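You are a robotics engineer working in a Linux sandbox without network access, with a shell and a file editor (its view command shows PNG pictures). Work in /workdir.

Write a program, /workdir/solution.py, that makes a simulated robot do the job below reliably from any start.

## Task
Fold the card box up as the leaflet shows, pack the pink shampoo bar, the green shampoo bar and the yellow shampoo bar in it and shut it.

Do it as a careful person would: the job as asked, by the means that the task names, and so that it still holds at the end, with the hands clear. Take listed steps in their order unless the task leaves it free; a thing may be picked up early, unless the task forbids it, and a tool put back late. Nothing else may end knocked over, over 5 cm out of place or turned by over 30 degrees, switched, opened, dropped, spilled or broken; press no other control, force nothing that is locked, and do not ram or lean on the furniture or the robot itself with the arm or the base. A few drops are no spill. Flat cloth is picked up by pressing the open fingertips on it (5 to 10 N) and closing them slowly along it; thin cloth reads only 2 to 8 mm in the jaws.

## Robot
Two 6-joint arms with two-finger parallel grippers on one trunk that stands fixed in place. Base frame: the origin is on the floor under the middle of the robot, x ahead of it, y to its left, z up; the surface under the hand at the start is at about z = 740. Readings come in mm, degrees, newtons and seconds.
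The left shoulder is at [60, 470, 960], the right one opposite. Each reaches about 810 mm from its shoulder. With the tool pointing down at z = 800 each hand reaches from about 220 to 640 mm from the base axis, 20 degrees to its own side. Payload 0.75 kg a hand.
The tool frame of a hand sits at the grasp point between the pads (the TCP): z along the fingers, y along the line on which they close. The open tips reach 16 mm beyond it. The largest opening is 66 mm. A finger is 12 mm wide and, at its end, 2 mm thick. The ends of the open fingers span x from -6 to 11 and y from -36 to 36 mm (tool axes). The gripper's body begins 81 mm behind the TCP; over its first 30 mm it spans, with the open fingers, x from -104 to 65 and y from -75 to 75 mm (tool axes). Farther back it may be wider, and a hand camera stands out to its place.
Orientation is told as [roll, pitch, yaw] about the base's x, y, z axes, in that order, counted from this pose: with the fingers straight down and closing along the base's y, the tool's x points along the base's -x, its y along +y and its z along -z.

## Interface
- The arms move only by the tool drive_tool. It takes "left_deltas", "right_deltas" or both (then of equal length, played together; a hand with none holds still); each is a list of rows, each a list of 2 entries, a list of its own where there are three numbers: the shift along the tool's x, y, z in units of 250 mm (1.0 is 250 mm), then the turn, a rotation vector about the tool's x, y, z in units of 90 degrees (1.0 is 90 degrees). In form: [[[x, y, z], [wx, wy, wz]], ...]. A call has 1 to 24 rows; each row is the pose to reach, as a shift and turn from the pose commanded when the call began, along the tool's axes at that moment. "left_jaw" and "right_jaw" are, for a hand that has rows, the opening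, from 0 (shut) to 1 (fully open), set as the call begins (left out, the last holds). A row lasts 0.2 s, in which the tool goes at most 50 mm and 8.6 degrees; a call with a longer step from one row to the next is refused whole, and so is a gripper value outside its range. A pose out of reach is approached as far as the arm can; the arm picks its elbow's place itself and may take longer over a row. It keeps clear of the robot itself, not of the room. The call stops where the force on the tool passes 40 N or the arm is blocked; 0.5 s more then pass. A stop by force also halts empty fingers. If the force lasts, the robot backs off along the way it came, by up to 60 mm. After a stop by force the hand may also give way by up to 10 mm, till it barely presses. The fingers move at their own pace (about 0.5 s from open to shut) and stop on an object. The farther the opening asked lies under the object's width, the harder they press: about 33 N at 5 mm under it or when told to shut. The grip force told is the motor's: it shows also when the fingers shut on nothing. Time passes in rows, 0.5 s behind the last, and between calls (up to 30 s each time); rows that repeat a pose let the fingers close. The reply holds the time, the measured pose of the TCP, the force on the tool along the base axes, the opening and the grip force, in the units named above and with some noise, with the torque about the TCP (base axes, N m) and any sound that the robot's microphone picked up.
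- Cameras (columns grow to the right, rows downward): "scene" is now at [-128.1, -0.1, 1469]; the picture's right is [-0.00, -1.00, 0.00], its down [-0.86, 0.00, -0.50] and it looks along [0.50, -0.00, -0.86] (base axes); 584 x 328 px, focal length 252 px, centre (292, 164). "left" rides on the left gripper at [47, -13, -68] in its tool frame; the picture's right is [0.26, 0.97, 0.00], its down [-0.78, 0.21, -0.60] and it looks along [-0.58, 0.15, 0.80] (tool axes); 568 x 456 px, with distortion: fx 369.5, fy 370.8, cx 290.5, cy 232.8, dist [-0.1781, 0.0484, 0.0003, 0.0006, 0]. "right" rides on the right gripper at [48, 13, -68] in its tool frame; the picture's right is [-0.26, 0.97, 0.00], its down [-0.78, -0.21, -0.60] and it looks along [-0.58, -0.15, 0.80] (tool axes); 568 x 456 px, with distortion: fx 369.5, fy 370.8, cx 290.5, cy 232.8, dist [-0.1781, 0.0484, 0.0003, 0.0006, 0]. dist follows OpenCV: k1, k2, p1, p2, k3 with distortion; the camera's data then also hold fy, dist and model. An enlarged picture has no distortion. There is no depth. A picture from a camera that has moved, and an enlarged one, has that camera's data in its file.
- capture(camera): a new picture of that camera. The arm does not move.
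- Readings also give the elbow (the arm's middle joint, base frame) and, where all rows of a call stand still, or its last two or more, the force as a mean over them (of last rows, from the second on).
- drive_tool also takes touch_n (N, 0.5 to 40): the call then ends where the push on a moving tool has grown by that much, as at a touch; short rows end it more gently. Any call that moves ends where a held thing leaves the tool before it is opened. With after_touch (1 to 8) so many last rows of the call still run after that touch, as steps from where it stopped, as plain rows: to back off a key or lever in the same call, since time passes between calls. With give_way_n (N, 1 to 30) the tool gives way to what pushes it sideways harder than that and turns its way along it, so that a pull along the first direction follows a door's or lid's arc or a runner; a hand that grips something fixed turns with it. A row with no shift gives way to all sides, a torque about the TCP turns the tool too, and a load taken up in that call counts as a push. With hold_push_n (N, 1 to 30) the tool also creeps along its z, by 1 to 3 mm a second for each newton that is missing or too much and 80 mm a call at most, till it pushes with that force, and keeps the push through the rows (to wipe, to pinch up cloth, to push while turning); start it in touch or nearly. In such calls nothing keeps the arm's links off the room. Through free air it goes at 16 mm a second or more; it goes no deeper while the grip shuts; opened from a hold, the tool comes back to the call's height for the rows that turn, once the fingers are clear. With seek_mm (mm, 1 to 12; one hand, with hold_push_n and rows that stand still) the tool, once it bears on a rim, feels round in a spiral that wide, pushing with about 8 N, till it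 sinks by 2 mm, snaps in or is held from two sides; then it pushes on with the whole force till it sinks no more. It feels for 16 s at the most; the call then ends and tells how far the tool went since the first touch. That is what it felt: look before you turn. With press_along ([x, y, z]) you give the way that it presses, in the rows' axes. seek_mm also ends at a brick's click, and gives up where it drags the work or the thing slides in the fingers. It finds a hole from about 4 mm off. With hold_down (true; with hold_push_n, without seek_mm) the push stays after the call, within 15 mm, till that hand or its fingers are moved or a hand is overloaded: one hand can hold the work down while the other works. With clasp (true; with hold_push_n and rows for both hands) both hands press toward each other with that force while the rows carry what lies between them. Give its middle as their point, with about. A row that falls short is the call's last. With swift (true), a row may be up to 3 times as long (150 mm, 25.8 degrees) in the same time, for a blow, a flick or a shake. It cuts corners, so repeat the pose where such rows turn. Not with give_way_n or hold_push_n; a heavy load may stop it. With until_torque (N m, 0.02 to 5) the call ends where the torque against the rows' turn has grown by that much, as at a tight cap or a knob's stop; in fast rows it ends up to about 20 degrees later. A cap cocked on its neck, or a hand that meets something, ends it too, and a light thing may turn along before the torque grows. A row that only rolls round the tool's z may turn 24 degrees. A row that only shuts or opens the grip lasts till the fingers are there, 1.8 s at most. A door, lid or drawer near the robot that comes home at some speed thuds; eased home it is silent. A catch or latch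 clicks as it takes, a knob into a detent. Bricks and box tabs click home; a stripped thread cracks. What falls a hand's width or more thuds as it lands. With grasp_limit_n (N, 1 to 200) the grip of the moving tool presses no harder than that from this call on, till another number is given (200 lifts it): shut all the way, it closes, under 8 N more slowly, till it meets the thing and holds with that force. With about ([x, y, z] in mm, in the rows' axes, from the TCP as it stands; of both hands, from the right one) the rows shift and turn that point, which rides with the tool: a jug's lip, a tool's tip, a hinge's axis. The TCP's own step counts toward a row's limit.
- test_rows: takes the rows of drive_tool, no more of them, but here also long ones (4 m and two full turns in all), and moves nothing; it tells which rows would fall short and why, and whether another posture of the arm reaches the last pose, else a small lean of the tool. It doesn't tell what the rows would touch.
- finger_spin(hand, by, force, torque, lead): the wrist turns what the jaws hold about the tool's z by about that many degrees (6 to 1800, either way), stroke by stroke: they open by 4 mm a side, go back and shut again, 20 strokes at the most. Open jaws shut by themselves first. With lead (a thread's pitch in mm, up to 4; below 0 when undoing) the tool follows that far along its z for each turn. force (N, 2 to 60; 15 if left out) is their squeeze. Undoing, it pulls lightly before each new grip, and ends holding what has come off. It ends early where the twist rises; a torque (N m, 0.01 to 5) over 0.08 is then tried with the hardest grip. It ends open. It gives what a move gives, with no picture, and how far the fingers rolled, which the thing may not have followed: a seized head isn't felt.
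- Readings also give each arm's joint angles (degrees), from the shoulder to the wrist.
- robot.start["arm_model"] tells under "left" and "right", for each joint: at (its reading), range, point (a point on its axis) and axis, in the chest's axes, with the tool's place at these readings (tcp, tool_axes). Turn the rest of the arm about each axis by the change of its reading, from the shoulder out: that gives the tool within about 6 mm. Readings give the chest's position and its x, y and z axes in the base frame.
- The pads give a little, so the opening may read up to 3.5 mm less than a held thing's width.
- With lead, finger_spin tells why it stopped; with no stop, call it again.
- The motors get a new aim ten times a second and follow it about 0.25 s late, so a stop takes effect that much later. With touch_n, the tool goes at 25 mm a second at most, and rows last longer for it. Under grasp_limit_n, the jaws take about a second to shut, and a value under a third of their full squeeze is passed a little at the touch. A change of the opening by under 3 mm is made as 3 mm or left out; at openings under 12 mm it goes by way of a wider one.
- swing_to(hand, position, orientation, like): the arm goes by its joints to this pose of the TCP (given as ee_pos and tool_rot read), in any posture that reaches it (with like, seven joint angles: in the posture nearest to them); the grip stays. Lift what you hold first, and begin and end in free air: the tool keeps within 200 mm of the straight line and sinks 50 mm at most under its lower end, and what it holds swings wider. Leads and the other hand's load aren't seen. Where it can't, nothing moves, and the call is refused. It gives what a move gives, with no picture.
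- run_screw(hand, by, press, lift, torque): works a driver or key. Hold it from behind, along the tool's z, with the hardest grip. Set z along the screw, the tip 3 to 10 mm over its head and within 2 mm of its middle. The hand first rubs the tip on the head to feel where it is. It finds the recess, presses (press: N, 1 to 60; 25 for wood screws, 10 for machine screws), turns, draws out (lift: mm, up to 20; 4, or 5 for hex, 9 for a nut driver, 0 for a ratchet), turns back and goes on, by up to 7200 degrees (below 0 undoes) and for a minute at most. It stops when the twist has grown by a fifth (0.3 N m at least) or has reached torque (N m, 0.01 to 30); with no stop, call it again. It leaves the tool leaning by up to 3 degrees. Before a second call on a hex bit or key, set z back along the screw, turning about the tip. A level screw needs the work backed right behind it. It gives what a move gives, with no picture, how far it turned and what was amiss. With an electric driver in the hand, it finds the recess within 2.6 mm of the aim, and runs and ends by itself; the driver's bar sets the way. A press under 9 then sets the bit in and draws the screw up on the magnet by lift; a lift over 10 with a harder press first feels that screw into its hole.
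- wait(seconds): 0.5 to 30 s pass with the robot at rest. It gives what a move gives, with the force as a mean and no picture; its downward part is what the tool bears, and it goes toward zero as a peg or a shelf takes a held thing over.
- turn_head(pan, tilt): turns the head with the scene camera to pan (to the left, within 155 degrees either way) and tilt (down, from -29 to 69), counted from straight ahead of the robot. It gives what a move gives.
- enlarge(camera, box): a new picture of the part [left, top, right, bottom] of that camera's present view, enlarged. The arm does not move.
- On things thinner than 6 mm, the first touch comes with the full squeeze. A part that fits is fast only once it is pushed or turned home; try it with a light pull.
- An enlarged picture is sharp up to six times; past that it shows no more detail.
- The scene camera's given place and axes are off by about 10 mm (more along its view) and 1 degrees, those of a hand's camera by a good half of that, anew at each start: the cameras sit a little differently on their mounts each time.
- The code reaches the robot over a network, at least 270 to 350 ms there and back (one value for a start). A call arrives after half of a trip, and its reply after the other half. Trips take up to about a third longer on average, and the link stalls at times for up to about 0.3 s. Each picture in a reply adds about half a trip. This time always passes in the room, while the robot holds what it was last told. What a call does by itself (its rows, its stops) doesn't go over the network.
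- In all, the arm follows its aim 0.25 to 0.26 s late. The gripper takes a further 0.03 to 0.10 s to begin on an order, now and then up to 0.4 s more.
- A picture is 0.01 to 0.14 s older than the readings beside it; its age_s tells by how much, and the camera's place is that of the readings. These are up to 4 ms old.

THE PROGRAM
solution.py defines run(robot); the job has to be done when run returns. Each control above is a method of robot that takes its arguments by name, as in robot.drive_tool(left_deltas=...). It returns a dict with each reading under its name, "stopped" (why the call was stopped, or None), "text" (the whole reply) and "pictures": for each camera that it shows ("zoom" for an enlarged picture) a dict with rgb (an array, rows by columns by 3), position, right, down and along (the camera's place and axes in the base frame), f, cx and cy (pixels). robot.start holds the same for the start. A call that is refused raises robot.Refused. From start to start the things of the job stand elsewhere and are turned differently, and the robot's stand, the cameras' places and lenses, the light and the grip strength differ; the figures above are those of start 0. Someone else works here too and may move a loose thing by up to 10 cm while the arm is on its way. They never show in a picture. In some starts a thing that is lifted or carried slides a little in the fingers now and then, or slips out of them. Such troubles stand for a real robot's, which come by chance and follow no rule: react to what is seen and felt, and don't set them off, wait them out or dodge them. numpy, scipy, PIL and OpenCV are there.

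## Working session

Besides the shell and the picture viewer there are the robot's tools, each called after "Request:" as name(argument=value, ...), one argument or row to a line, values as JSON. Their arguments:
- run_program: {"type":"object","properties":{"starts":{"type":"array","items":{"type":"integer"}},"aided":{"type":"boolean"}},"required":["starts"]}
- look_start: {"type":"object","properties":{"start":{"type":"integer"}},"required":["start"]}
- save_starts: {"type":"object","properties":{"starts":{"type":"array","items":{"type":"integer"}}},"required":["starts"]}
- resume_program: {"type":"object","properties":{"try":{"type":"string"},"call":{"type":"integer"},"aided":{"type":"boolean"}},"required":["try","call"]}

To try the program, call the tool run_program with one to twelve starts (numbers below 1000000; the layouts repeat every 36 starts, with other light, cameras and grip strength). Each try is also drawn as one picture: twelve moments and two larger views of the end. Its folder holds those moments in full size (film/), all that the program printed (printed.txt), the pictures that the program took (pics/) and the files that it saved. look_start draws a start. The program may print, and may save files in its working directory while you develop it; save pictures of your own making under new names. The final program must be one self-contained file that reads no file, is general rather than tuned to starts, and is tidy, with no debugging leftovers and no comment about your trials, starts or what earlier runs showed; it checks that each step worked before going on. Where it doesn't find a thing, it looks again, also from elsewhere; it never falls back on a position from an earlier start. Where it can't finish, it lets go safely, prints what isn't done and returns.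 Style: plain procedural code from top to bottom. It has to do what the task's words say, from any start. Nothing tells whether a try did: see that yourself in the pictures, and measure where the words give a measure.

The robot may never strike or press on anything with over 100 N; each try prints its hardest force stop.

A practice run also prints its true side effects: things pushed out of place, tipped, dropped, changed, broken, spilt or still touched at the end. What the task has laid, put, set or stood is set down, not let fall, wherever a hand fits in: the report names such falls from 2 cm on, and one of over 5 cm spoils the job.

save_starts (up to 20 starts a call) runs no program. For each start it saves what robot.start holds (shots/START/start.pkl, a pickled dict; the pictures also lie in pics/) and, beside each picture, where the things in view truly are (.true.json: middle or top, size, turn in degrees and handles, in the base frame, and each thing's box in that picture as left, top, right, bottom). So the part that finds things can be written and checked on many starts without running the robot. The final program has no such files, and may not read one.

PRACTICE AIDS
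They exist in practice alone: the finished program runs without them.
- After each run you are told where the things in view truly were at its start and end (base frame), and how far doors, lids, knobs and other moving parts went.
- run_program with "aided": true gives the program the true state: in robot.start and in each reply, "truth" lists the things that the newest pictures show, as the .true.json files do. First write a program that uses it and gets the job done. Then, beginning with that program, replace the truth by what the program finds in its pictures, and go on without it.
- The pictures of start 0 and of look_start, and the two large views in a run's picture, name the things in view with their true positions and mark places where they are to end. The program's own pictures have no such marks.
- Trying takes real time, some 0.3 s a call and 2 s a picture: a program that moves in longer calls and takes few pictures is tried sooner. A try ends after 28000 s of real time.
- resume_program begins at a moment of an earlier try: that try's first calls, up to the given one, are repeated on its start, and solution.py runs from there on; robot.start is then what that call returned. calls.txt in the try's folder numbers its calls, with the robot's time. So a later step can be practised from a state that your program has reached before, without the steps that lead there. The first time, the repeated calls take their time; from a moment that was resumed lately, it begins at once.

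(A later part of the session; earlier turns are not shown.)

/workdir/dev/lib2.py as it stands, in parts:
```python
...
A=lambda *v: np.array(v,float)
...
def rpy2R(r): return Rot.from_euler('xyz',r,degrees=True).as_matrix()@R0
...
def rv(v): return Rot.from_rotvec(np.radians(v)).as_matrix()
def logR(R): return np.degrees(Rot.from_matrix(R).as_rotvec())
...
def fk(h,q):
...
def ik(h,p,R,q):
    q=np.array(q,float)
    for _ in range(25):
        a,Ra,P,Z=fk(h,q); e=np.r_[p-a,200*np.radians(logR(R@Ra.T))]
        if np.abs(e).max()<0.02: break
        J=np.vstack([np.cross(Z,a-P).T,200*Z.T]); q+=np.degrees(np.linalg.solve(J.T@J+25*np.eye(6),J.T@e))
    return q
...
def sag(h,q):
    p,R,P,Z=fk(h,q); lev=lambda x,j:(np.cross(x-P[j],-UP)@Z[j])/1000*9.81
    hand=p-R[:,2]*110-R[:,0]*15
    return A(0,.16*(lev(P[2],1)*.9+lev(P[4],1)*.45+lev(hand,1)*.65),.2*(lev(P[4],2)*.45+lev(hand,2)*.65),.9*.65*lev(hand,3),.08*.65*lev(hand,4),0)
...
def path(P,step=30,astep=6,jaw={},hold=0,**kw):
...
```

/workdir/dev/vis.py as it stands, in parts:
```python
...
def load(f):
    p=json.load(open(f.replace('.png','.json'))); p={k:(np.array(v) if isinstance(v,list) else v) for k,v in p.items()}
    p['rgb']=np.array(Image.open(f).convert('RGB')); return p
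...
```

View /workdir/m.png

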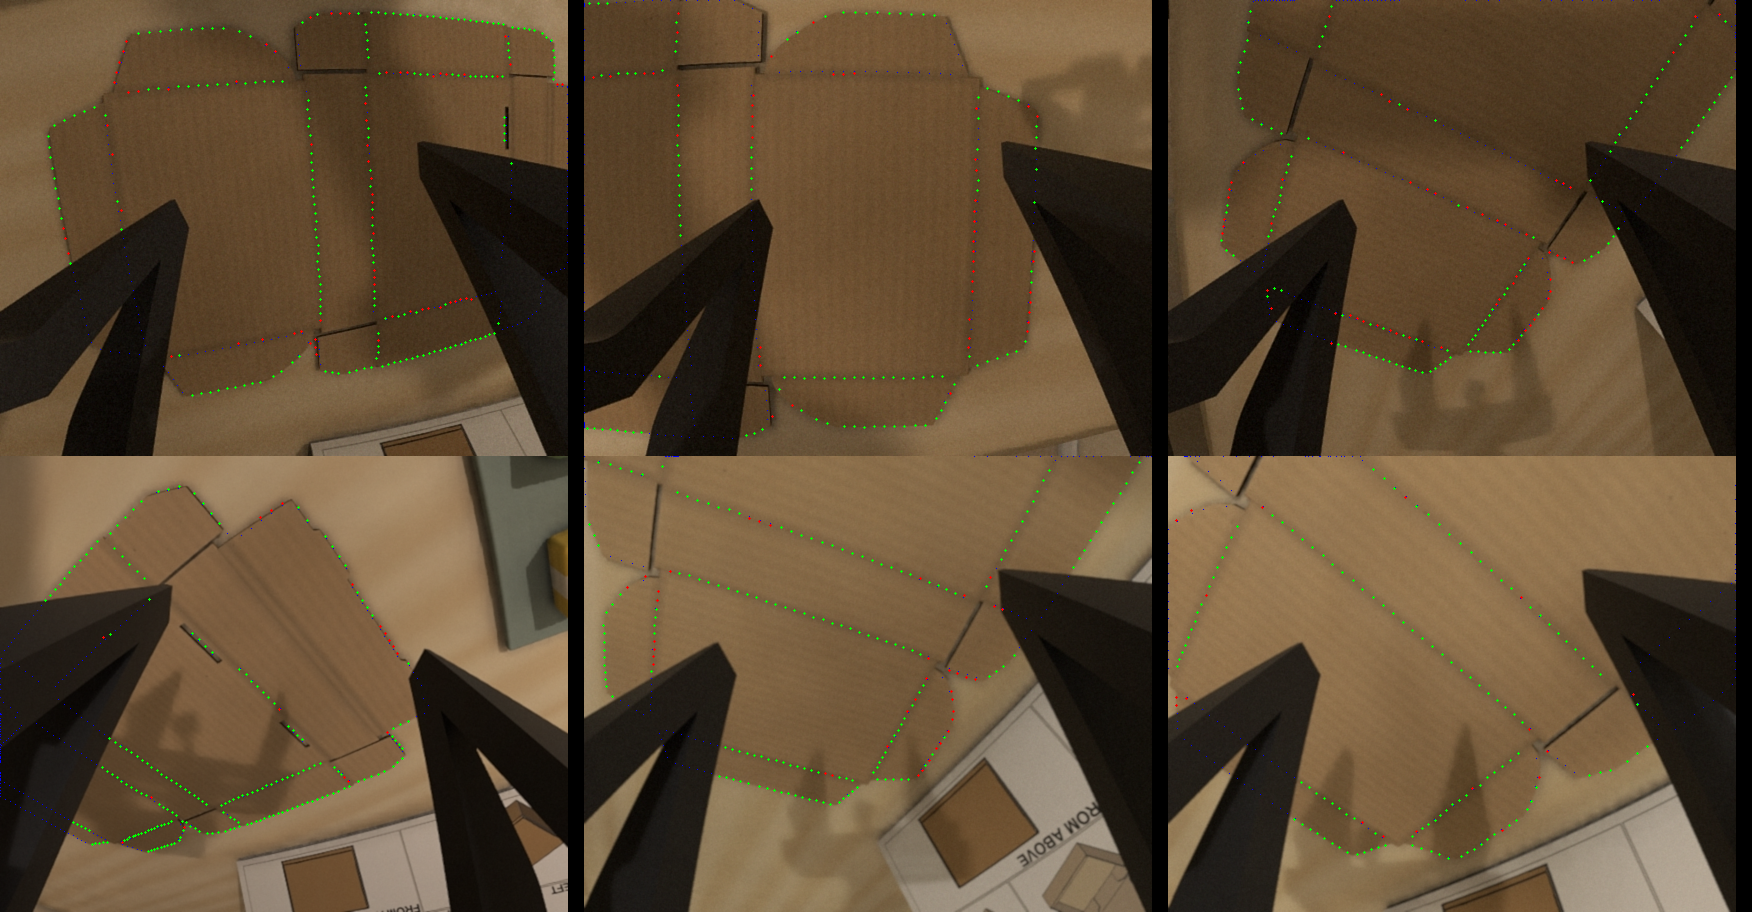

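```bash
cd /workdir && cat > t2.py <<'E'
import sys,pickle,time; sys.path.insert(0,'dev')
from lib2 import *; from scipy.optimize import least_squares
np.set_printoptions(precision=2,suppress=True,linewidth=200)
ALL=pickle.load(open('cal.pkl','rb'))
for run in ('013_start8','013_start0'):
  for h in H:
    S=[a for a in ALL if a['run']==run and a['tag'][0]==h and a['tag'][1]=='pic' and a['inl']>0.66]
    for a in S:
        r=a['r']; p,R=np.array(r[h+'_ee_pos']),rpy2R(r[h+'_tool_rot']); a['q']=ik(h,p,R,np.delete(r[h+'_joint angles'],2))
        a['m']=(R.T@(a['rep'][0]-p),R.T@a['rep'][1])
        Rb=np.kron(np.eye(2),a['Rb']); a['W']=np.linalg.cholesky(np.linalg.inv(Rb@a['cov']@Rb.T+np.eye(6)*.1)).T
    print(run,h,len(S),np.mean([a['m'][0] for a in S],0),np.std([a['m'][0] for a in S],0))
    def pred(x,a):
        q=a['q']+x[:6]+sag(h,a['q'])*A(0,x[12],x[13],0,x[14]*10,0)
        p,R=fk(h,q)[:2]; p=p+x[15:18]
        R=R@rv(x[18:21])
        return p+R@(a['m'][0]+x[6:9]),R@rv(x[9:12])@a['m'][1]
    def res(x,a):
        c=pred(x,a); return np.r_[c[0]-a['cam'][0],np.radians(logR(c[1]@a['cam'][1].T))*200]
    for name,sig in (('joints+mount',[3]*6+[6]*3+[1]*3+[1e-3]*9),('+flex',[3]*6+[6]*3+[1]*3+[1]*3+[1e-3]*6),('+base',[3]*6+[6]*3+[1]*3+[1]*3+[20]*3+[1e-3]*3)):
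        f=lambda x:np.r_[np.concatenate([a['W']@res(x,a) for a in S]),x/np.array(sig)]
        o=least_squares(f,np.zeros(21),loss='cauchy',f_scale=2.5)
        E=np.array([res(o.x,a) for a in S])
        print('  ',name,'cost %.0f'%o.cost,o.x[:6],o.x[6:9],o.x[9:12],o.x[12:15],o.x[15:18],'mad',np.median(np.abs(E),0))
E
python3 t2.py
```

```text
013_start8 left 14 [ 47.62 -12.67 -67.97] [0.23 0.27 0.15]
   joints+mount cost 126 [-0.25 -0.19  0.03  1.55 -0.25  1.71] [-1.81 -0.73  0.21] [ 0.18  0.25 -0.25] [0. 0. 0.] [-0.  0. -0.] mad [0.58 0.57 0.44 0.64 0.43 0.3 ]
   +flex cost 123 [-0.24 -0.39 -0.29  1.53 -0.31  1.73] [-2.   -0.65  0.51] [ 0.2   0.3  -0.24] [0.09 0.67 0.25] [-0.  0. -0.] mad [0.64 0.56 0.43 0.57 0.33 0.33]
   +base cost 117 [-0.4  -0.25 -0.41  1.53 -0.15  1.66] [-1.83 -0.78 -0.46] [ 0.13  0.3  -0.22] [0.05 0.36 0.07] [-1.86 -0.28 -1.85] mad [0.88 0.51 0.39 0.53 0.42 0.29]
013_start8 right 11 [ 47.27  12.54 -67.19] [0.24 0.34 0.22]
   joints+mount cost 102 [-1.71 -1.14  1.41  4.25 -0.17  1.8 ] [ 2.53 -0.65 -0.71] [0.46 0.11 0.18] [0. 0. 0.] [-0. -0. -0.] mad [1.31 0.38 0.56 0.67 0.35 0.22]
   +flex cost 94 [-1.67 -1.84  1.85  4.22 -0.2   1.84] [ 2.28 -0.62  0.81] [0.43 0.1  0.18] [ 0.38 -0.45  1.72] [-0. -0. -0.] mad [0.93 0.4  0.51 0.3  0.45 0.14]
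   +base cost 80 [-1.43 -1.32  1.12  4.25  0.13  2.03] [ 2.74 -0.27 -1.25] [0.41 0.02 0.22] [ 0.25 -0.5   0.82] [ 0.07 -3.16 -2.9 ] mad [0.77 1.1  0.83 1.12 0.42 0.13]
013_start0 left 12 [ 47.64 -12.55 -68.07] [0.2  0.29 0.19]
   joints+mount cost 168 [ 1.09  0.83 -1.12 -3.64  0.84 -3.86] [-3.2   4.21  0.74] [0.25 0.2  0.28] [-0. -0.  0.] [ 0. -0.  0.] mad [1.81 1.21 0.79 0.88 1.22 0.38]
   +flex cost 166 [ 1.07  1.16 -0.9  -3.62  0.85 -3.88] [-2.94  3.99  0.64] [0.24 0.15 0.27] [-0.2  -0.46  0.73] [ 0. -0.  0.] mad [1.83 1.08 0.49 0.83 1.25 0.4 ]
   +base cost 150 [ 1.13  0.66 -0.31 -3.57  0.74 -3.95] [-2.56  4.51  1.62] [ 0.29 -0.05  0.27] [-0.11 -0.11  0.59] [ 2.61 -2.5   1.66] mad [1.52 0.18 0.51 0.34 1.16 0.16]
013_start0 right 12 [ 47.4   12.57 -67.39] [0.43 0.26 0.17]
   joints+mount cost 223 [-1.24  0.13 -0.13  0.28  2.35 -1.61] [-5.45  6.3   7.62] [ 0.73 -0.42 -0.35] [-0.  0.  0.] [ 0. -0. -0.] mad [2.98 3.11 1.15 0.71 1.03 0.31]
   +flex cost 200 [-0.85  1.88 -1.25  0.04  2.73 -1.24] [-7.26  2.55  8.87] [ 0.55 -0.41 -0.25] [-1.37  0.57  1.12] [ 0. -0. -0.] mad [1.51 1.52 0.71 1.53 0.67 0.22]
   +base cost 170 [-0.02 -0.94  0.82  0.19  2.8  -0.56] [-6.95  2.52  6.5 ] [ 0.43 -0.48 -0.2 ] [-0.17 -0.33 -0.53] [10.11 -0.28 -7.66] mad [0.94 0.63 0.45 0.82 0.54 0.23]
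```

```bash
cd /workdir && cat dev/lib2.py && ls dev runs
```

```text
import numpy as np, json, warnings, pickle
from scipy.spatial.transform import Rotation as Rot
warnings.simplefilter('ignore')
np.set_printoptions(precision=1,suppress=True,linewidth=200)
R0=np.diag([-1.,1.,-1.])
A=lambda *v: np.array(v,float)
UP=A(0,0,1)
def rpy2R(r): return Rot.from_euler('xyz',r,degrees=True).as_matrix()@R0
def R2rpy(R): return Rot.from_matrix(R@R0).as_euler('xyz',degrees=True)
def rv(v): return Rot.from_rotvec(np.radians(v)).as_matrix()
def logR(R): return np.degrees(Rot.from_matrix(R).as_rotvec())
def unit(v): v=np.asarray(v,float); return v/np.linalg.norm(v)
def frame(z,y):
    z=unit(z); y=np.asarray(y,float); y=unit(y-z*(y@z)); return np.column_stack([np.cross(y,z),y,z])
def _rot(a,t):
    K=np.array([[0,-a[2],a[1]],[a[2],0,-a[0]],[-a[1],a[0],0.]]); return np.eye(3)+np.sin(t)*K+(1-np.cos(t))*K@K
def fk(h,q):
    s=1 if h=='left' else -1
    ax=[[0,0,-s],[0,1,0],[0,1,0],[-s,0,0],[0,1,0],[-s,0,0]]
    off=[[60,470*s,960],[0,0,0],[59.55,0,300],[0,0,0],[300,0,0],[0,0,0]]
    R=np.eye(3); p=np.zeros(3); P=[];Z=[]
    for i in range(6):
        p=p+R@off[i]; P.append(p); Z.append(R@ax[i])
        R=R@_rot(ax[i],np.radians(q[i]-(90 if i==2 else 0)))
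    return p+R[:,0]*199.7,R@np.array([[0,0,1.],[0,1,0],[-1,0,0]]),np.array(P),np.array(Z)
def ik(h,p,R,q):
    q=np.array(q,float)
    for _ in range(25):
        a,Ra,P,Z=fk(h,q); e=np.r_[p-a,200*np.radians(logR(R@Ra.T))]
        if np.abs(e).max()<0.02: break
        J=np.vstack([np.cross(Z,a-P).T,200*Z.T]); q+=np.degrees(np.linalg.solve(J.T@J+25*np.eye(6),J.T@e))
    return q
FRIC=A(.22,.75,.55,.25,.22,.3)
def sag(h,q):
    p,R,P,Z=fk(h,q); lev=lambda x,j:(np.cross(x-P[j],-UP)@Z[j])/1000*9.81
    hand=p-R[:,2]*110-R[:,0]*15
    return A(0,.16*(lev(P[2],1)*.9+lev(P[4],1)*.45+lev(hand,1)*.65),.2*(lev(P[4],2)*.45+lev(hand,2)*.65),.9*.65*lev(hand,3),.08*.65*lev(hand,4),0)
class G: pass
g=G()
H=('left','right')
def init(robot):
    g.robot=robot; g.T={}; g.log=[]; upd(robot.start)
    g.C={h:pose(h) for h in H}; g.W={h:pose(h) for h in H}; g.q={h:qm(h) for h in H}; g.s={h:np.zeros(6) for h in H}; g.b={h:np.zeros(6) for h in H}
def upd(r):
    g.r={**getattr(g,'r',{}),'truth':None,**r}
    for t in r.get('truth') or []: g.T[t['name'].replace('card box ','')]=t
    return r
def pose(h): return np.array(g.r[h+'_ee_pos'],float), rpy2R(g.r[h+'_tool_rot'])
def qm(h): return ik(h,*pose(h),np.delete(g.r[h+'_joint angles'],2))
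def swing(h,p,R,**k):
    p=np.array(p,float); c=p+A(0,0,7)
    upd(g.robot.swing_to(hand=h,position=[float(x) for x in c],orientation=[float(x) for x in R2rpy(R)],**k)); g.C[h]=(c,R)
    g.W[h]=pose(h); g.q[h]=qm(h); g.s[h]=np.zeros(6); g.b[h]=np.zeros(6)
    return go(h,p,R)
def show(h,tag=''):
    r=g.r; p,R=pose(h)
    print(tag,h[0],'t',r['t'],'p',r[h+'_ee_pos'],'e',(p-g.W[h][0]).round(1),logR(R@g.W[h][1].T).round(1),'F',np.round(r[h+'_contact_force']),'w',r[h+'_width'],(r['stopped'] or '')[:80])
def interp(a,b,step,astep):
    w=logR(b[1]@a[1].T); n=int(np.ceil(max(np.linalg.norm(b[0]-a[0])/step,np.linalg.norm(w)/astep,1e-6)))
    return [(a[0]+(b[0]-a[0])*k/n,rv(w*k/n)@a[1]) for k in range(1,n+1)]
def path(P,step=30,astep=6,jaw={},hold=0,**kw):
    rows={}
    for h,W in P.items():
        c=g.W[h]; rows[h]=[]; q=g.q[h]; s=g.s[h]; last=g.C[h]
        for w in W:
            w=(np.array(w[0],float),w[1])
            for x in interp(c,w,step,astep):
                q2=ik(h,*x,q); s=np.clip(s+(q2-q)/0.25,-1,1); q=q2
                cm=fk(h,q-sag(h,q)+FRIC*s+g.b[h])[:2]
                for y in interp(last,cm,48,8.4): rows[h].append((y,x,q,s))
                last=cm
            c=w
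    n=max(len(r) for r in rows.values())+hold
    for h in rows: rows[h]+=[rows[h][-1]]*(n-len(rows[h]))
    for i in range(0,n,24):
        a={}
        for h in rows:
            p,R=g.C[h]
            a[h+'_deltas']=[[(R.T@(y[0][0]-p)/250).tolist(),(logR(R.T@y[0][1])/90).tolist()] for y in rows[h][i:i+24]]
            if h in jaw: a[h+'_jaw']=float(np.clip(jaw[h]/66,0,1))
        upd(g.robot.drive_tool(**a,**kw))
        for h in rows: g.C[h],g.W[h],g.q[h],g.s[h]=rows[h][i:i+24][-1]
        if g.r['stopped']:
            print('STOP',g.r['stopped'])
            for h in rows: g.C[h]=pose(h); g.W[h]=pose(h); g.q[h]=qm(h); g.s[h]=np.zeros(6)
            break
    return g.r
def go(h,p,R=None,jaw=None,**kw):
    return path({h:[(p,g.W[h][1] if R is None else R)]},jaw={} if jaw is None else {h:jaw},**kw)
def by(h,d,**kw): return go(h,g.W[h][0]+d,**kw)
def grip(h,w,n=3,**kw): return path({h:[g.W[h]]},jaw={h:w},hold=n-1,**kw)
def trim(h):
    g.b[h]=g.b[h]+0.8*(g.q[h]-qm(h)); return go(h,*g.W[h])
def land(h,step=4,mx=60,press=0):
    "down until the tool lags; returns z read at contact"
    e0=pose(h)[0][2]-g.W[h][0][2]
    for k in range(int(mx/step)):
        by(h,A(0,0,-step)); e=pose(h)[0][2]-g.W[h][0][2]
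        if k==0: e0=min(max(e0,e),2)
        if e-e0>2.5: break
    z=pose(h)[0][2]; p=g.W[h][0].copy(); p[2]=z-e0-press; go(h,p); return z
def cap(c): return upd(g.robot.capture(camera=c))
def zoom(X,half=260):
    p=g.scene; d=np.array(X,float)-p['position']; z=d@p['along']; u=p['f']*(d@p['right'])/z+p['cx']; v=p['f']*(d@p['down'])/z+p['cy']; w=p['f']*half/z
    return upd(g.robot.enlarge(camera='scene',box=[int(u-w),int(v-w*.56),int(u+w),int(v+w*.56)]))
def head(pan,tilt):
    upd(g.robot.turn_head(pan=pan,tilt=tilt)); g.scene=cap('scene')['pictures']['scene']
def ang(tag=''):
    T={t['name'].replace('card box ',''):t for t in g.r.get('truth') or []}
    b=T.get('card box',{})
    print(tag,'   box',b.get('centre'),b.get('yaw'),b.get('tilt'),{n:t['now'] for n,t in T.items() if abs(t.get('now',0))>0.4})
def B(u,v,z):
    b=g.T['card box']; return A(b['centre'][0],b['centre'][1],740+z)+rv([0,0,b['yaw']])@A(u,v,0)
def D(u,v,z): return rv([0,0,g.T['card box']['yaw']])@A(u,v,z)
def lean(d,t,ysign=1):
    "tool pointing down and along horizontal d by t deg; y (times ysign) in that plane, pointing up/ahead"
    d=unit(d); t=np.radians(t)
    return frame(d*np.sin(t)-UP*np.cos(t),ysign*(d*np.cos(t)+UP*np.sin(t)))
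def log(tag):
    g.log.append(dict(tag=tag,C=dict(g.C),W=dict(g.W),r={k:v for k,v in g.r.items() if k not in('text',)}))
def dump(): pickle.dump(g.log,open('log.pkl','wb'))
QLO=A(-175,-104,2,-175,-105,-175); QHI=A(175,70,178,175,126,175)
def solve(h,p,R):
    "closed form, wrist bent down; None if out of reach"
    s=1 if h=='left' else -1
    w=np.asarray(p,float)-R[:,2]*199.7-A(60,470*s,960); r=np.hypot(w[0],w[1]); d=np.hypot(r,w[2]); a=np.hypot(59.55,300)
    if d>a+300-0.5 or d<60: return None
    q1=-s*np.degrees(np.arctan2(w[1],w[0]))
    up=np.degrees(np.arctan2(w[2],r)+np.arccos((a*a+d*d-9e4)/(2*a*d))); dn=np.degrees(np.arctan2(w[2],r)-np.arccos((9e4+d*d-a*a)/(600*d)))
    q2=90-up-11.227; q3=90-dn-q2
    M=(_rot([0,0,-s],np.radians(q1))@_rot([0,1,0],np.radians(-dn))).T@R@np.array([[0,0,-1.],[0,1,0],[1,0,0]])
    e=Rot.from_matrix(M).as_euler('XYX',degrees=True)
    return A(q1,q2,q3,-s*e[0],e[1],-s*e[2])
def margin(q): return -99 if q is None else min((q-QLO).min(),(QHI-q).min())
def travel(h,p,R,**kw):
    q1=solve(h,p,R); q0=g.q[h]; n=int(np.abs(q1-q0).max()/3)+1
    W=[fk(h,q0+(q1-q0)*k/n)[:2] for k in range(n+1)]
    zmin=min(W[0][0][2],W[-1][0][2])
    W=[(A(a[0],a[1],max(a[2],zmin)),b) for a,b in W]
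    K=[W[0]]
    for i in range(1,n+1):
        if i==n or np.linalg.norm(W[i+1][0]-K[-1][0])>38 or np.linalg.norm(logR(W[i+1][1]@K[-1][1].T))>7.2: K.append(W[i])
    return path({h:K[1:]},step=40,astep=7.5,**kw)
CAMP={'left':np.array([47.,-13,-68]),'right':np.array([48.,13,-68])}
def _camR(s):
    M=np.array([[s*0.26,0.97,0],[-0.78,s*0.21,-0.60],[-0.58,s*0.15,0.80]]).T
    u,_,v=np.linalg.svd(M); return u@v
CAMR={'left':_camR(1),'right':_camR(-1)}
dev:
e1.py
e2.py
e3.py
e4.py
e5.py
e6.py
flat.py
kin.py
lib0.py
lib1.py
lib2.py
vis.py

runs:
002_start1
004_start1
005_start1
006_start1
007_start1
008_start8
009_start1
010_start8
011_start8
012_start8
013_start0
013_start8
```

```bash
cd /workdir && cat dev/flat.py && cat dev/e6.py && cat t2.py && cat t.py
```

```text
import numpy as np, cv2
from scipy.ndimage import map_coordinates
from scipy.spatial.transform import Rotation as Rot
HALF=[(0,-164.8),(35.5,-164.8),(37,-168.2),(69,-168.2),(70.5,-164.8),(91.3,-164.8),(92,-126),(129.3,-126),(139.8,-106.5),(139.8,-68.5),(141.5,-68.5),(141.5,68.5),(139.8,68.5),(139.8,100),(129.3,120),(97,120),(95,124),(108,133),(120,147),(128,164.6),(128,228.5),(93,242),(92,249.6),(86.5,250),(75.4,286.3),(0,286.3)]
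OUT=np.array(HALF+[(-u,v) for u,v in HALF[-2:0:-1]],float)
CREASE=[((96.5,-65),(96.5,65)),((-96.5,-65),(-96.5,65)),((-92,71.5),(92,71.5)),((-90,116.6),(90,116.6)),((-84,249.6),(84,249.6)),((92.3,128),(92.3,238)),((-92.3,128),(-92.3,238)),((-28,-71.5),(28,-71.5)),
  ((103,-68.2),(137,-68.2)),((-103,-68.2),(-137,-68.2)),((103,68.2),(137,68.2)),((-103,68.2),(-137,68.2))]
SLOT=[((38,-64),(68,-64)),((-38,-64),(-68,-64))]
def samples(step=6):
    S=[]
    segs=[(OUT[i],OUT[(i+1)%len(OUT)],0) for i in range(len(OUT))]+[(np.array(a,float),np.array(b,float),1) for a,b in CREASE]+[(np.array(a,float),np.array(b,float),2) for a,b in SLOT]
    for i,(a,b,k) in enumerate(segs):
        l=np.linalg.norm(b-a)
        if l<12: continue
        t=(b-a)/l; n=max(1,int((l-4)/step))
        for j in range(n): S.append(np.r_[a+t*(2+(l-4)*(j+.5)/n),t,k,i])
    return np.array(S)
SM=samples()
def lens(p,d):
    x=d[...,0]/d[...,2]; y=d[...,1]/d[...,2]
    bad=d[...,2]<5
    if 'dist' in p:
        k1,k2,p1,p2,k3=p['dist']; r2=x*x+y*y; s=1+k1*r2+k2*r2*r2+k3*r2**3; bad=bad|(r2>2.2)
        x,y=x*s+2*p1*x*y+p2*(r2+2*x*x),y*s+p1*(r2+2*y*y)+2*p2*x*y
    q=np.stack([p['f']*x+p['cx'],p.get('fy',p['f'])*y+p['cy']],-1); q[bad]=-1e4
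    return q
def campose(p):
    u,_,v=np.linalg.svd(np.column_stack([p['right'],p['down'],p['along']])); return np.array(p['position'],float),u@v
def project(p,cam,X): return lens(p,(X-cam[0])@cam[1])
def features(p):
    im=p['rgb'].astype(np.float32); L=np.log(cv2.GaussianBlur(im,(0,0),0.8)+4)
    lum=L.mean(2); K=L[...,0]-L[...,2]
    ref=np.percentile(lum,80); kref=np.median(K[lum>ref-.3])
    dark=((lum<ref-0.75)&(cv2.GaussianBlur(K,(0,0),2)<kref*0.62))|(lum<ref-1.45)
    dark=cv2.morphologyEx(dark.astype(np.uint8),cv2.MORPH_OPEN,np.ones((7,7),np.uint8))
    dark=cv2.dilate(dark,np.ones((7,7),np.uint8))
    return lum,K,dark.astype(np.float32)
def coarse(p,F,cam,yaws,reach,s=0.5):
    "cam in the prior box frame; returns score, shift, yaw of the blank in that frame"
    lum,K,dark=F; n=int((320+reach)*s); ax=np.arange(-n,n+1)/s
    u,v=np.meshgrid(ax,ax); q=project(p,cam,np.stack([u,v+60,0*u+3],-1)).astype(np.float32)
    px=np.linalg.norm(q[n,n]-q[n,n+1])
    rm=lambda im,b:cv2.remap(im,q[...,0],q[...,1],cv2.INTER_LINEAR,borderValue=b)
    E=cv2.GaussianBlur(rm(cv2.GaussianBlur(K-0.25*lum,(0,0),1.2),0),(0,0),1.0)
    ok=cv2.erode((rm(dark,1)<.01).astype(np.uint8),np.ones((7,7),np.uint8))
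    gx=cv2.Sobel(E,cv2.CV_32F,1,0)/8; gy=cv2.Sobel(E,cv2.CV_32F,0,1)/8; m=np.hypot(gx,gy)+0.015
    gx=cv2.GaussianBlur(gx/m*ok,(0,0),1.0); gy=cv2.GaussianBlur(gy/m*ok,(0,0),1.0)
    S=SM[SM[:,4]==0]; r=int(reach*s); best=(-1,)
    for a in yaws:
        c,si=np.cos(np.radians(a)),np.sin(np.radians(a)); M=np.array([[c,-si],[si,c]])
        P=np.round((S[:,:2]-[0,60])@M.T*s).astype(int)+n; N=np.c_[-S[:,3],S[:,2]]@M.T
        acc=np.zeros((2*r+1,2*r+1),np.float32)
        for (x,y),(nx,ny) in zip(P,N): acc+=nx*gx[y-r:y+r+1,x-r:x+r+1]+ny*gy[y-r:y+r+1,x-r:x+r+1]
        j,i=np.unravel_index(acc.argmax(),acc.shape)
        if acc[j,i]>best[0]: best=(acc[j,i],np.array([(i-r)/s,(j-r)/s+60])-M@[0,60],a)
    return best
def measure(p,F,cam,rng):
    lum,K,dark=F
    X=np.c_[SM[:,:2],np.full(len(SM),3.)]; T=np.c_[SM[:,2:4],np.zeros(len(SM))]; N=np.c_[SM[:,3],-SM[:,2],np.zeros(len(SM))]; kind=SM[:,4]
    X[(kind==0)&(((cam[0]-X)*N).sum(1)>0),2]=0
    X[kind==2,2]=1.5
    q=project(p,cam,X); t=project(p,cam,X+T)-q; tl=np.linalg.norm(t,axis=1)+1e-9; t/=tl[:,None]; n=np.c_[t[:,1],-t[:,0]]
    sc=((project(p,cam,X+N)-q)*n).sum(1); n*=np.sign(sc)[:,None]; sc=np.abs(sc)
    h,w=lum.shape; ok=(q[:,0]>4)&(q[:,0]<w-5)&(q[:,1]>4)&(q[:,1]<h-5)&(sc>0.35)
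    idx=np.flatnonzero(ok); o=np.arange(-rng-8,rng+9); al=np.linspace(-2.5,2.5,5)
    g=q[idx,None,None]+o[None,:,None,None]*n[idx,None,None]+al[None,None,:,None]*(t[idx]*tl[idx,None])[:,None,None]
    pr=lambda im:map_coordinates(im,[g[...,1],g[...,0]],order=1,mode='nearest').mean(2)
    pl,pk,pd=pr(lum),pr(K),pr(dark); out=[]
    for a,i in enumerate(idx):
        if kind[i]==0:
            e=pk[a]-0.3*pl[a]; r=np.convolve(e,[-.5,-1,0,1,.5],'same')/1.5; thr=0.035
        else:
            e=pl[a] if kind[i]==1 else pk[a]; sg=np.clip(sc[i]*1.6,1,3.5); x=np.arange(-8,9)/sg; k=(x*x-1)*np.exp(-x*x/2); k-=k.mean()
            r=np.convolve(e,k/np.abs(k).sum()*2,'same'); thr=0.02
        r=r[8:-8]*(np.convolve(pd[a],np.ones(5),'same')[8:-8]<.01); j=r.argmax()
        if r[j]<thr or j==0 or j==len(r)-1 or r[j-1]==0 or r[j+1]==0: continue
        d=j-rng+0.5*(r[j-1]-r[j+1])/(r[j-1]-2*r[j]+r[j+1]-1e-9)
        out.append(np.r_[X[i],n[i],q[i]@n[i]+d,i,sc[i]])
    return np.array(out).reshape(-1,8)
def moved(cam,x): return cam[0]+x[:3],Rot.from_rotvec(x[3:]/200).as_matrix()@cam[1]
def refine(p,F,cam,rngs=(10,6,4,3)):
    c0=cam; x=np.zeros(6)
    for rng in rngs:
        M=measure(p,F,moved(c0,x),rng)
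        if len(M)<12: return None
        res=lambda x:(project(p,moved(c0,x),M[:,:3])*M[:,3:5]).sum(1)-M[:,5]
        for it in range(4):
            r=res(x); J=np.array([(res(x+d*.1)-r)/.1 for d in np.eye(6)]).T; w=1/(1+(r/(rng/5))**2)
            Hs=J.T@(J*w[:,None])+np.eye(6)*0.02; x=x-np.linalg.solve(Hs,J.T@(w*r)+x*0.02)
    return moved(c0,x),M,res(x),np.linalg.inv(Hs)
def locate(p,cam,yaws=np.arange(-8,8.1,1),reach=30):
    F=features(p); sc,sh,a=coarse(p,F,cam,yaws,reach)
    M=Rot.from_euler('z',a,degrees=True).as_matrix()
    return refine(p,F,(M.T@(cam[0]-np.r_[sh,0]),M.T@cam[1])),sc
def draw(p,cam,M=None,r=None):
    im=p['rgb'].copy()
    for q in project(p,cam,np.c_[SM[:,:2],np.full(len(SM),3.)]):
        if abs(q).max()<2000: im[np.clip(int(round(q[1])),0,im.shape[0]-1),np.clip(int(round(q[0])),0,im.shape[1]-1)]=(0,0,255)
    if M is not None:
        for q,e in zip(project(p,cam,M[:,:3])-M[:,3:5]*r[:,None],r): cv2.circle(im,(int(round(q[0])),int(round(q[1]))),1,(0,255,0) if abs(e)<1 else (255,0,0),-1)
    return im
def run(robot):
    init(robot)
    rng=np.random.default_rng(1)
    try:
      travel('left',[330,480,1000],R0); travel('right',[330,-480,1000],R0)
      head(-8,55); log(('scene','full'))
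      zoom(B(0,60,0),300); log(('scene','zoom'))
      for h,s in (('right',-1),('left',1)):
        k=0
        while k<14:
            X=B(rng.uniform(-80,80),rng.uniform(-110,200),0)
            d=rv([0,0,rng.uniform(0,360)])@A(1,0,0); t=rng.uniform(0,45)
            R=rv(unit(np.cross(-UP,d))*t)@rv([0,0,rng.uniform(0,360)])@R0
            al=R@CAMR[h][:,2]
            if al[2]>-0.72: continue
            p=X-al*rng.uniform(190,270)-R@CAMP[h]
            q=solve(h,p,R)
            if margin(q)<10 or q[4]<25 or abs(q[3])>80 or abs(q[5])>150 or p[2]<830 or p[0]>480 or p[0]<280 or q[2]<25: continue
            assert np.linalg.norm(fk(h,q)[0]-p)<.5 and np.abs(fk(h,q)[1]-R).max()<.01
            travel(h,p,R,hold=2); cap(h); log((h,'pic')); k+=1
            if k%5==0:
                go(h,p+A(0,0,15),rv([0,0,10])@R); go(h,p,R,hold=2); cap(h); log((h,'pic2'))
                go(h,p-A(0,0,15),rv([0,0,-10])@R); go(h,p,R,hold=2); cap(h); log((h,'pic3'))
        travel(h,[330,s*480,1000],R0)
    finally: dump()
import sys,pickle,time; sys.path.insert(0,'dev')
from lib2 import *; from scipy.optimize import least_squares
np.set_printoptions(precision=2,suppress=True,linewidth=200)
ALL=pickle.load(open('cal.pkl','rb'))
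for run in ('013_start8','013_start0'):
  for h in H:
    S=[a for a in ALL if a['run']==run and a['tag'][0]==h and a['tag'][1]=='pic' and a['inl']>0.66]
    for a in S:
        r=a['r']; p,R=np.array(r[h+'_ee_pos']),rpy2R(r[h+'_tool_rot']); a['q']=ik(h,p,R,np.delete(r[h+'_joint angles'],2))
        a['m']=(R.T@(a['rep'][0]-p),R.T@a['rep'][1])
        Rb=np.kron(np.eye(2),a['Rb']); a['W']=np.linalg.cholesky(np.linalg.inv(Rb@a['cov']@Rb.T+np.eye(6)*.1)).T
    print(run,h,len(S),np.mean([a['m'][0] for a in S],0),np.std([a['m'][0] for a in S],0))
    def pred(x,a):
        q=a['q']+x[:6]+sag(h,a['q'])*A(0,x[12],x[13],0,x[14]*10,0)
        p,R=fk(h,q)[:2]; p=p+x[15:18]
        R=R@rv(x[18:21])
        return p+R@(a['m'][0]+x[6:9]),R@rv(x[9:12])@a['m'][1]
    def res(x,a):
        c=pred(x,a); return np.r_[c[0]-a['cam'][0],np.radians(logR(c[1]@a['cam'][1].T))*200]
    for name,sig in (('joints+mount',[3]*6+[6]*3+[1]*3+[1e-3]*9),('+flex',[3]*6+[6]*3+[1]*3+[1]*3+[1e-3]*6),('+base',[3]*6+[6]*3+[1]*3+[1]*3+[20]*3+[1e-3]*3)):
        f=lambda x:np.r_[np.concatenate([a['W']@res(x,a) for a in S]),x/np.array(sig)]
        o=least_squares(f,np.zeros(21),loss='cauchy',f_scale=2.5)
        E=np.array([res(o.x,a) for a in S])
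        print('  ',name,'cost %.0f'%o.cost,o.x[:6],o.x[6:9],o.x[9:12],o.x[12:15],o.x[15:18],'mad',np.median(np.abs(E),0))
import sys,pickle,time; sys.path.insert(0,'dev')
from lib2 import *; from flat import *; from PIL import Image
ims=[]; RES=[]; ALL=[]
for run,c,yaw in (('013_start8',(400.3,9.2),171.6),('013_start0',(381,-83.8),-178.2)):
    L=pickle.load(open(f'runs/{run}/log.pkl','rb')); Rb=rv([0,0,yaw]); pb=A(*c,740)
    for l in L:
        h=l['tag'][0]; p=l['r']['pictures']['zoom' if l['tag'][1]=='zoom' else h]
        cam=campose(p); cam=(Rb.T@(cam[0]-pb),Rb.T@cam[1]); t=time.time()
        out,sc=locate(p,cam)
        if out is None: print(l['tag'],'fail'); continue
        c2,M,r,cov=out
        print(l['tag'],'%.0f'%sc,len(M),'inl %.2f'%(np.abs(r)<1).mean(),'dp',Rb@(c2[0]-cam[0]),'dR',Rb@logR(c2[1]@cam[1].T),'sd',np.sqrt(np.diag(cov))[:3].max().round(1))
        ims.append(draw(p,c2,M,r)); RES.append(np.c_[SM[M[:,6].astype(int),5],-r/M[:,7]][np.abs(r)<3] if h!='scene' else np.zeros((0,2)))
        ALL.append(dict(run=run,tag=l['tag'],cam=(pb+Rb@c2[0],Rb@c2[1]),rep=campose(p),cov=cov,Rb=Rb,r={k:v for k,v in l['r'].items() if k!='pictures'},inl=(np.abs(r)<1).mean()))
pickle.dump(ALL,open('cal.pkl','wb'))
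R=np.vstack(RES)
print([(int(i),np.median(R[R[:,0]==i,1]).round(1)) for i in np.unique(R[:,0])])
ims=[cv2.copyMakeBorder(i,0,456-i.shape[0],0,584-i.shape[1],cv2.BORDER_CONSTANT) for i in ims]
Image.fromarray(np.vstack([np.hstack([ims[k] for k in ks]) for ks in ([1,2,5],[22,43,50])])).save('m.png')
```

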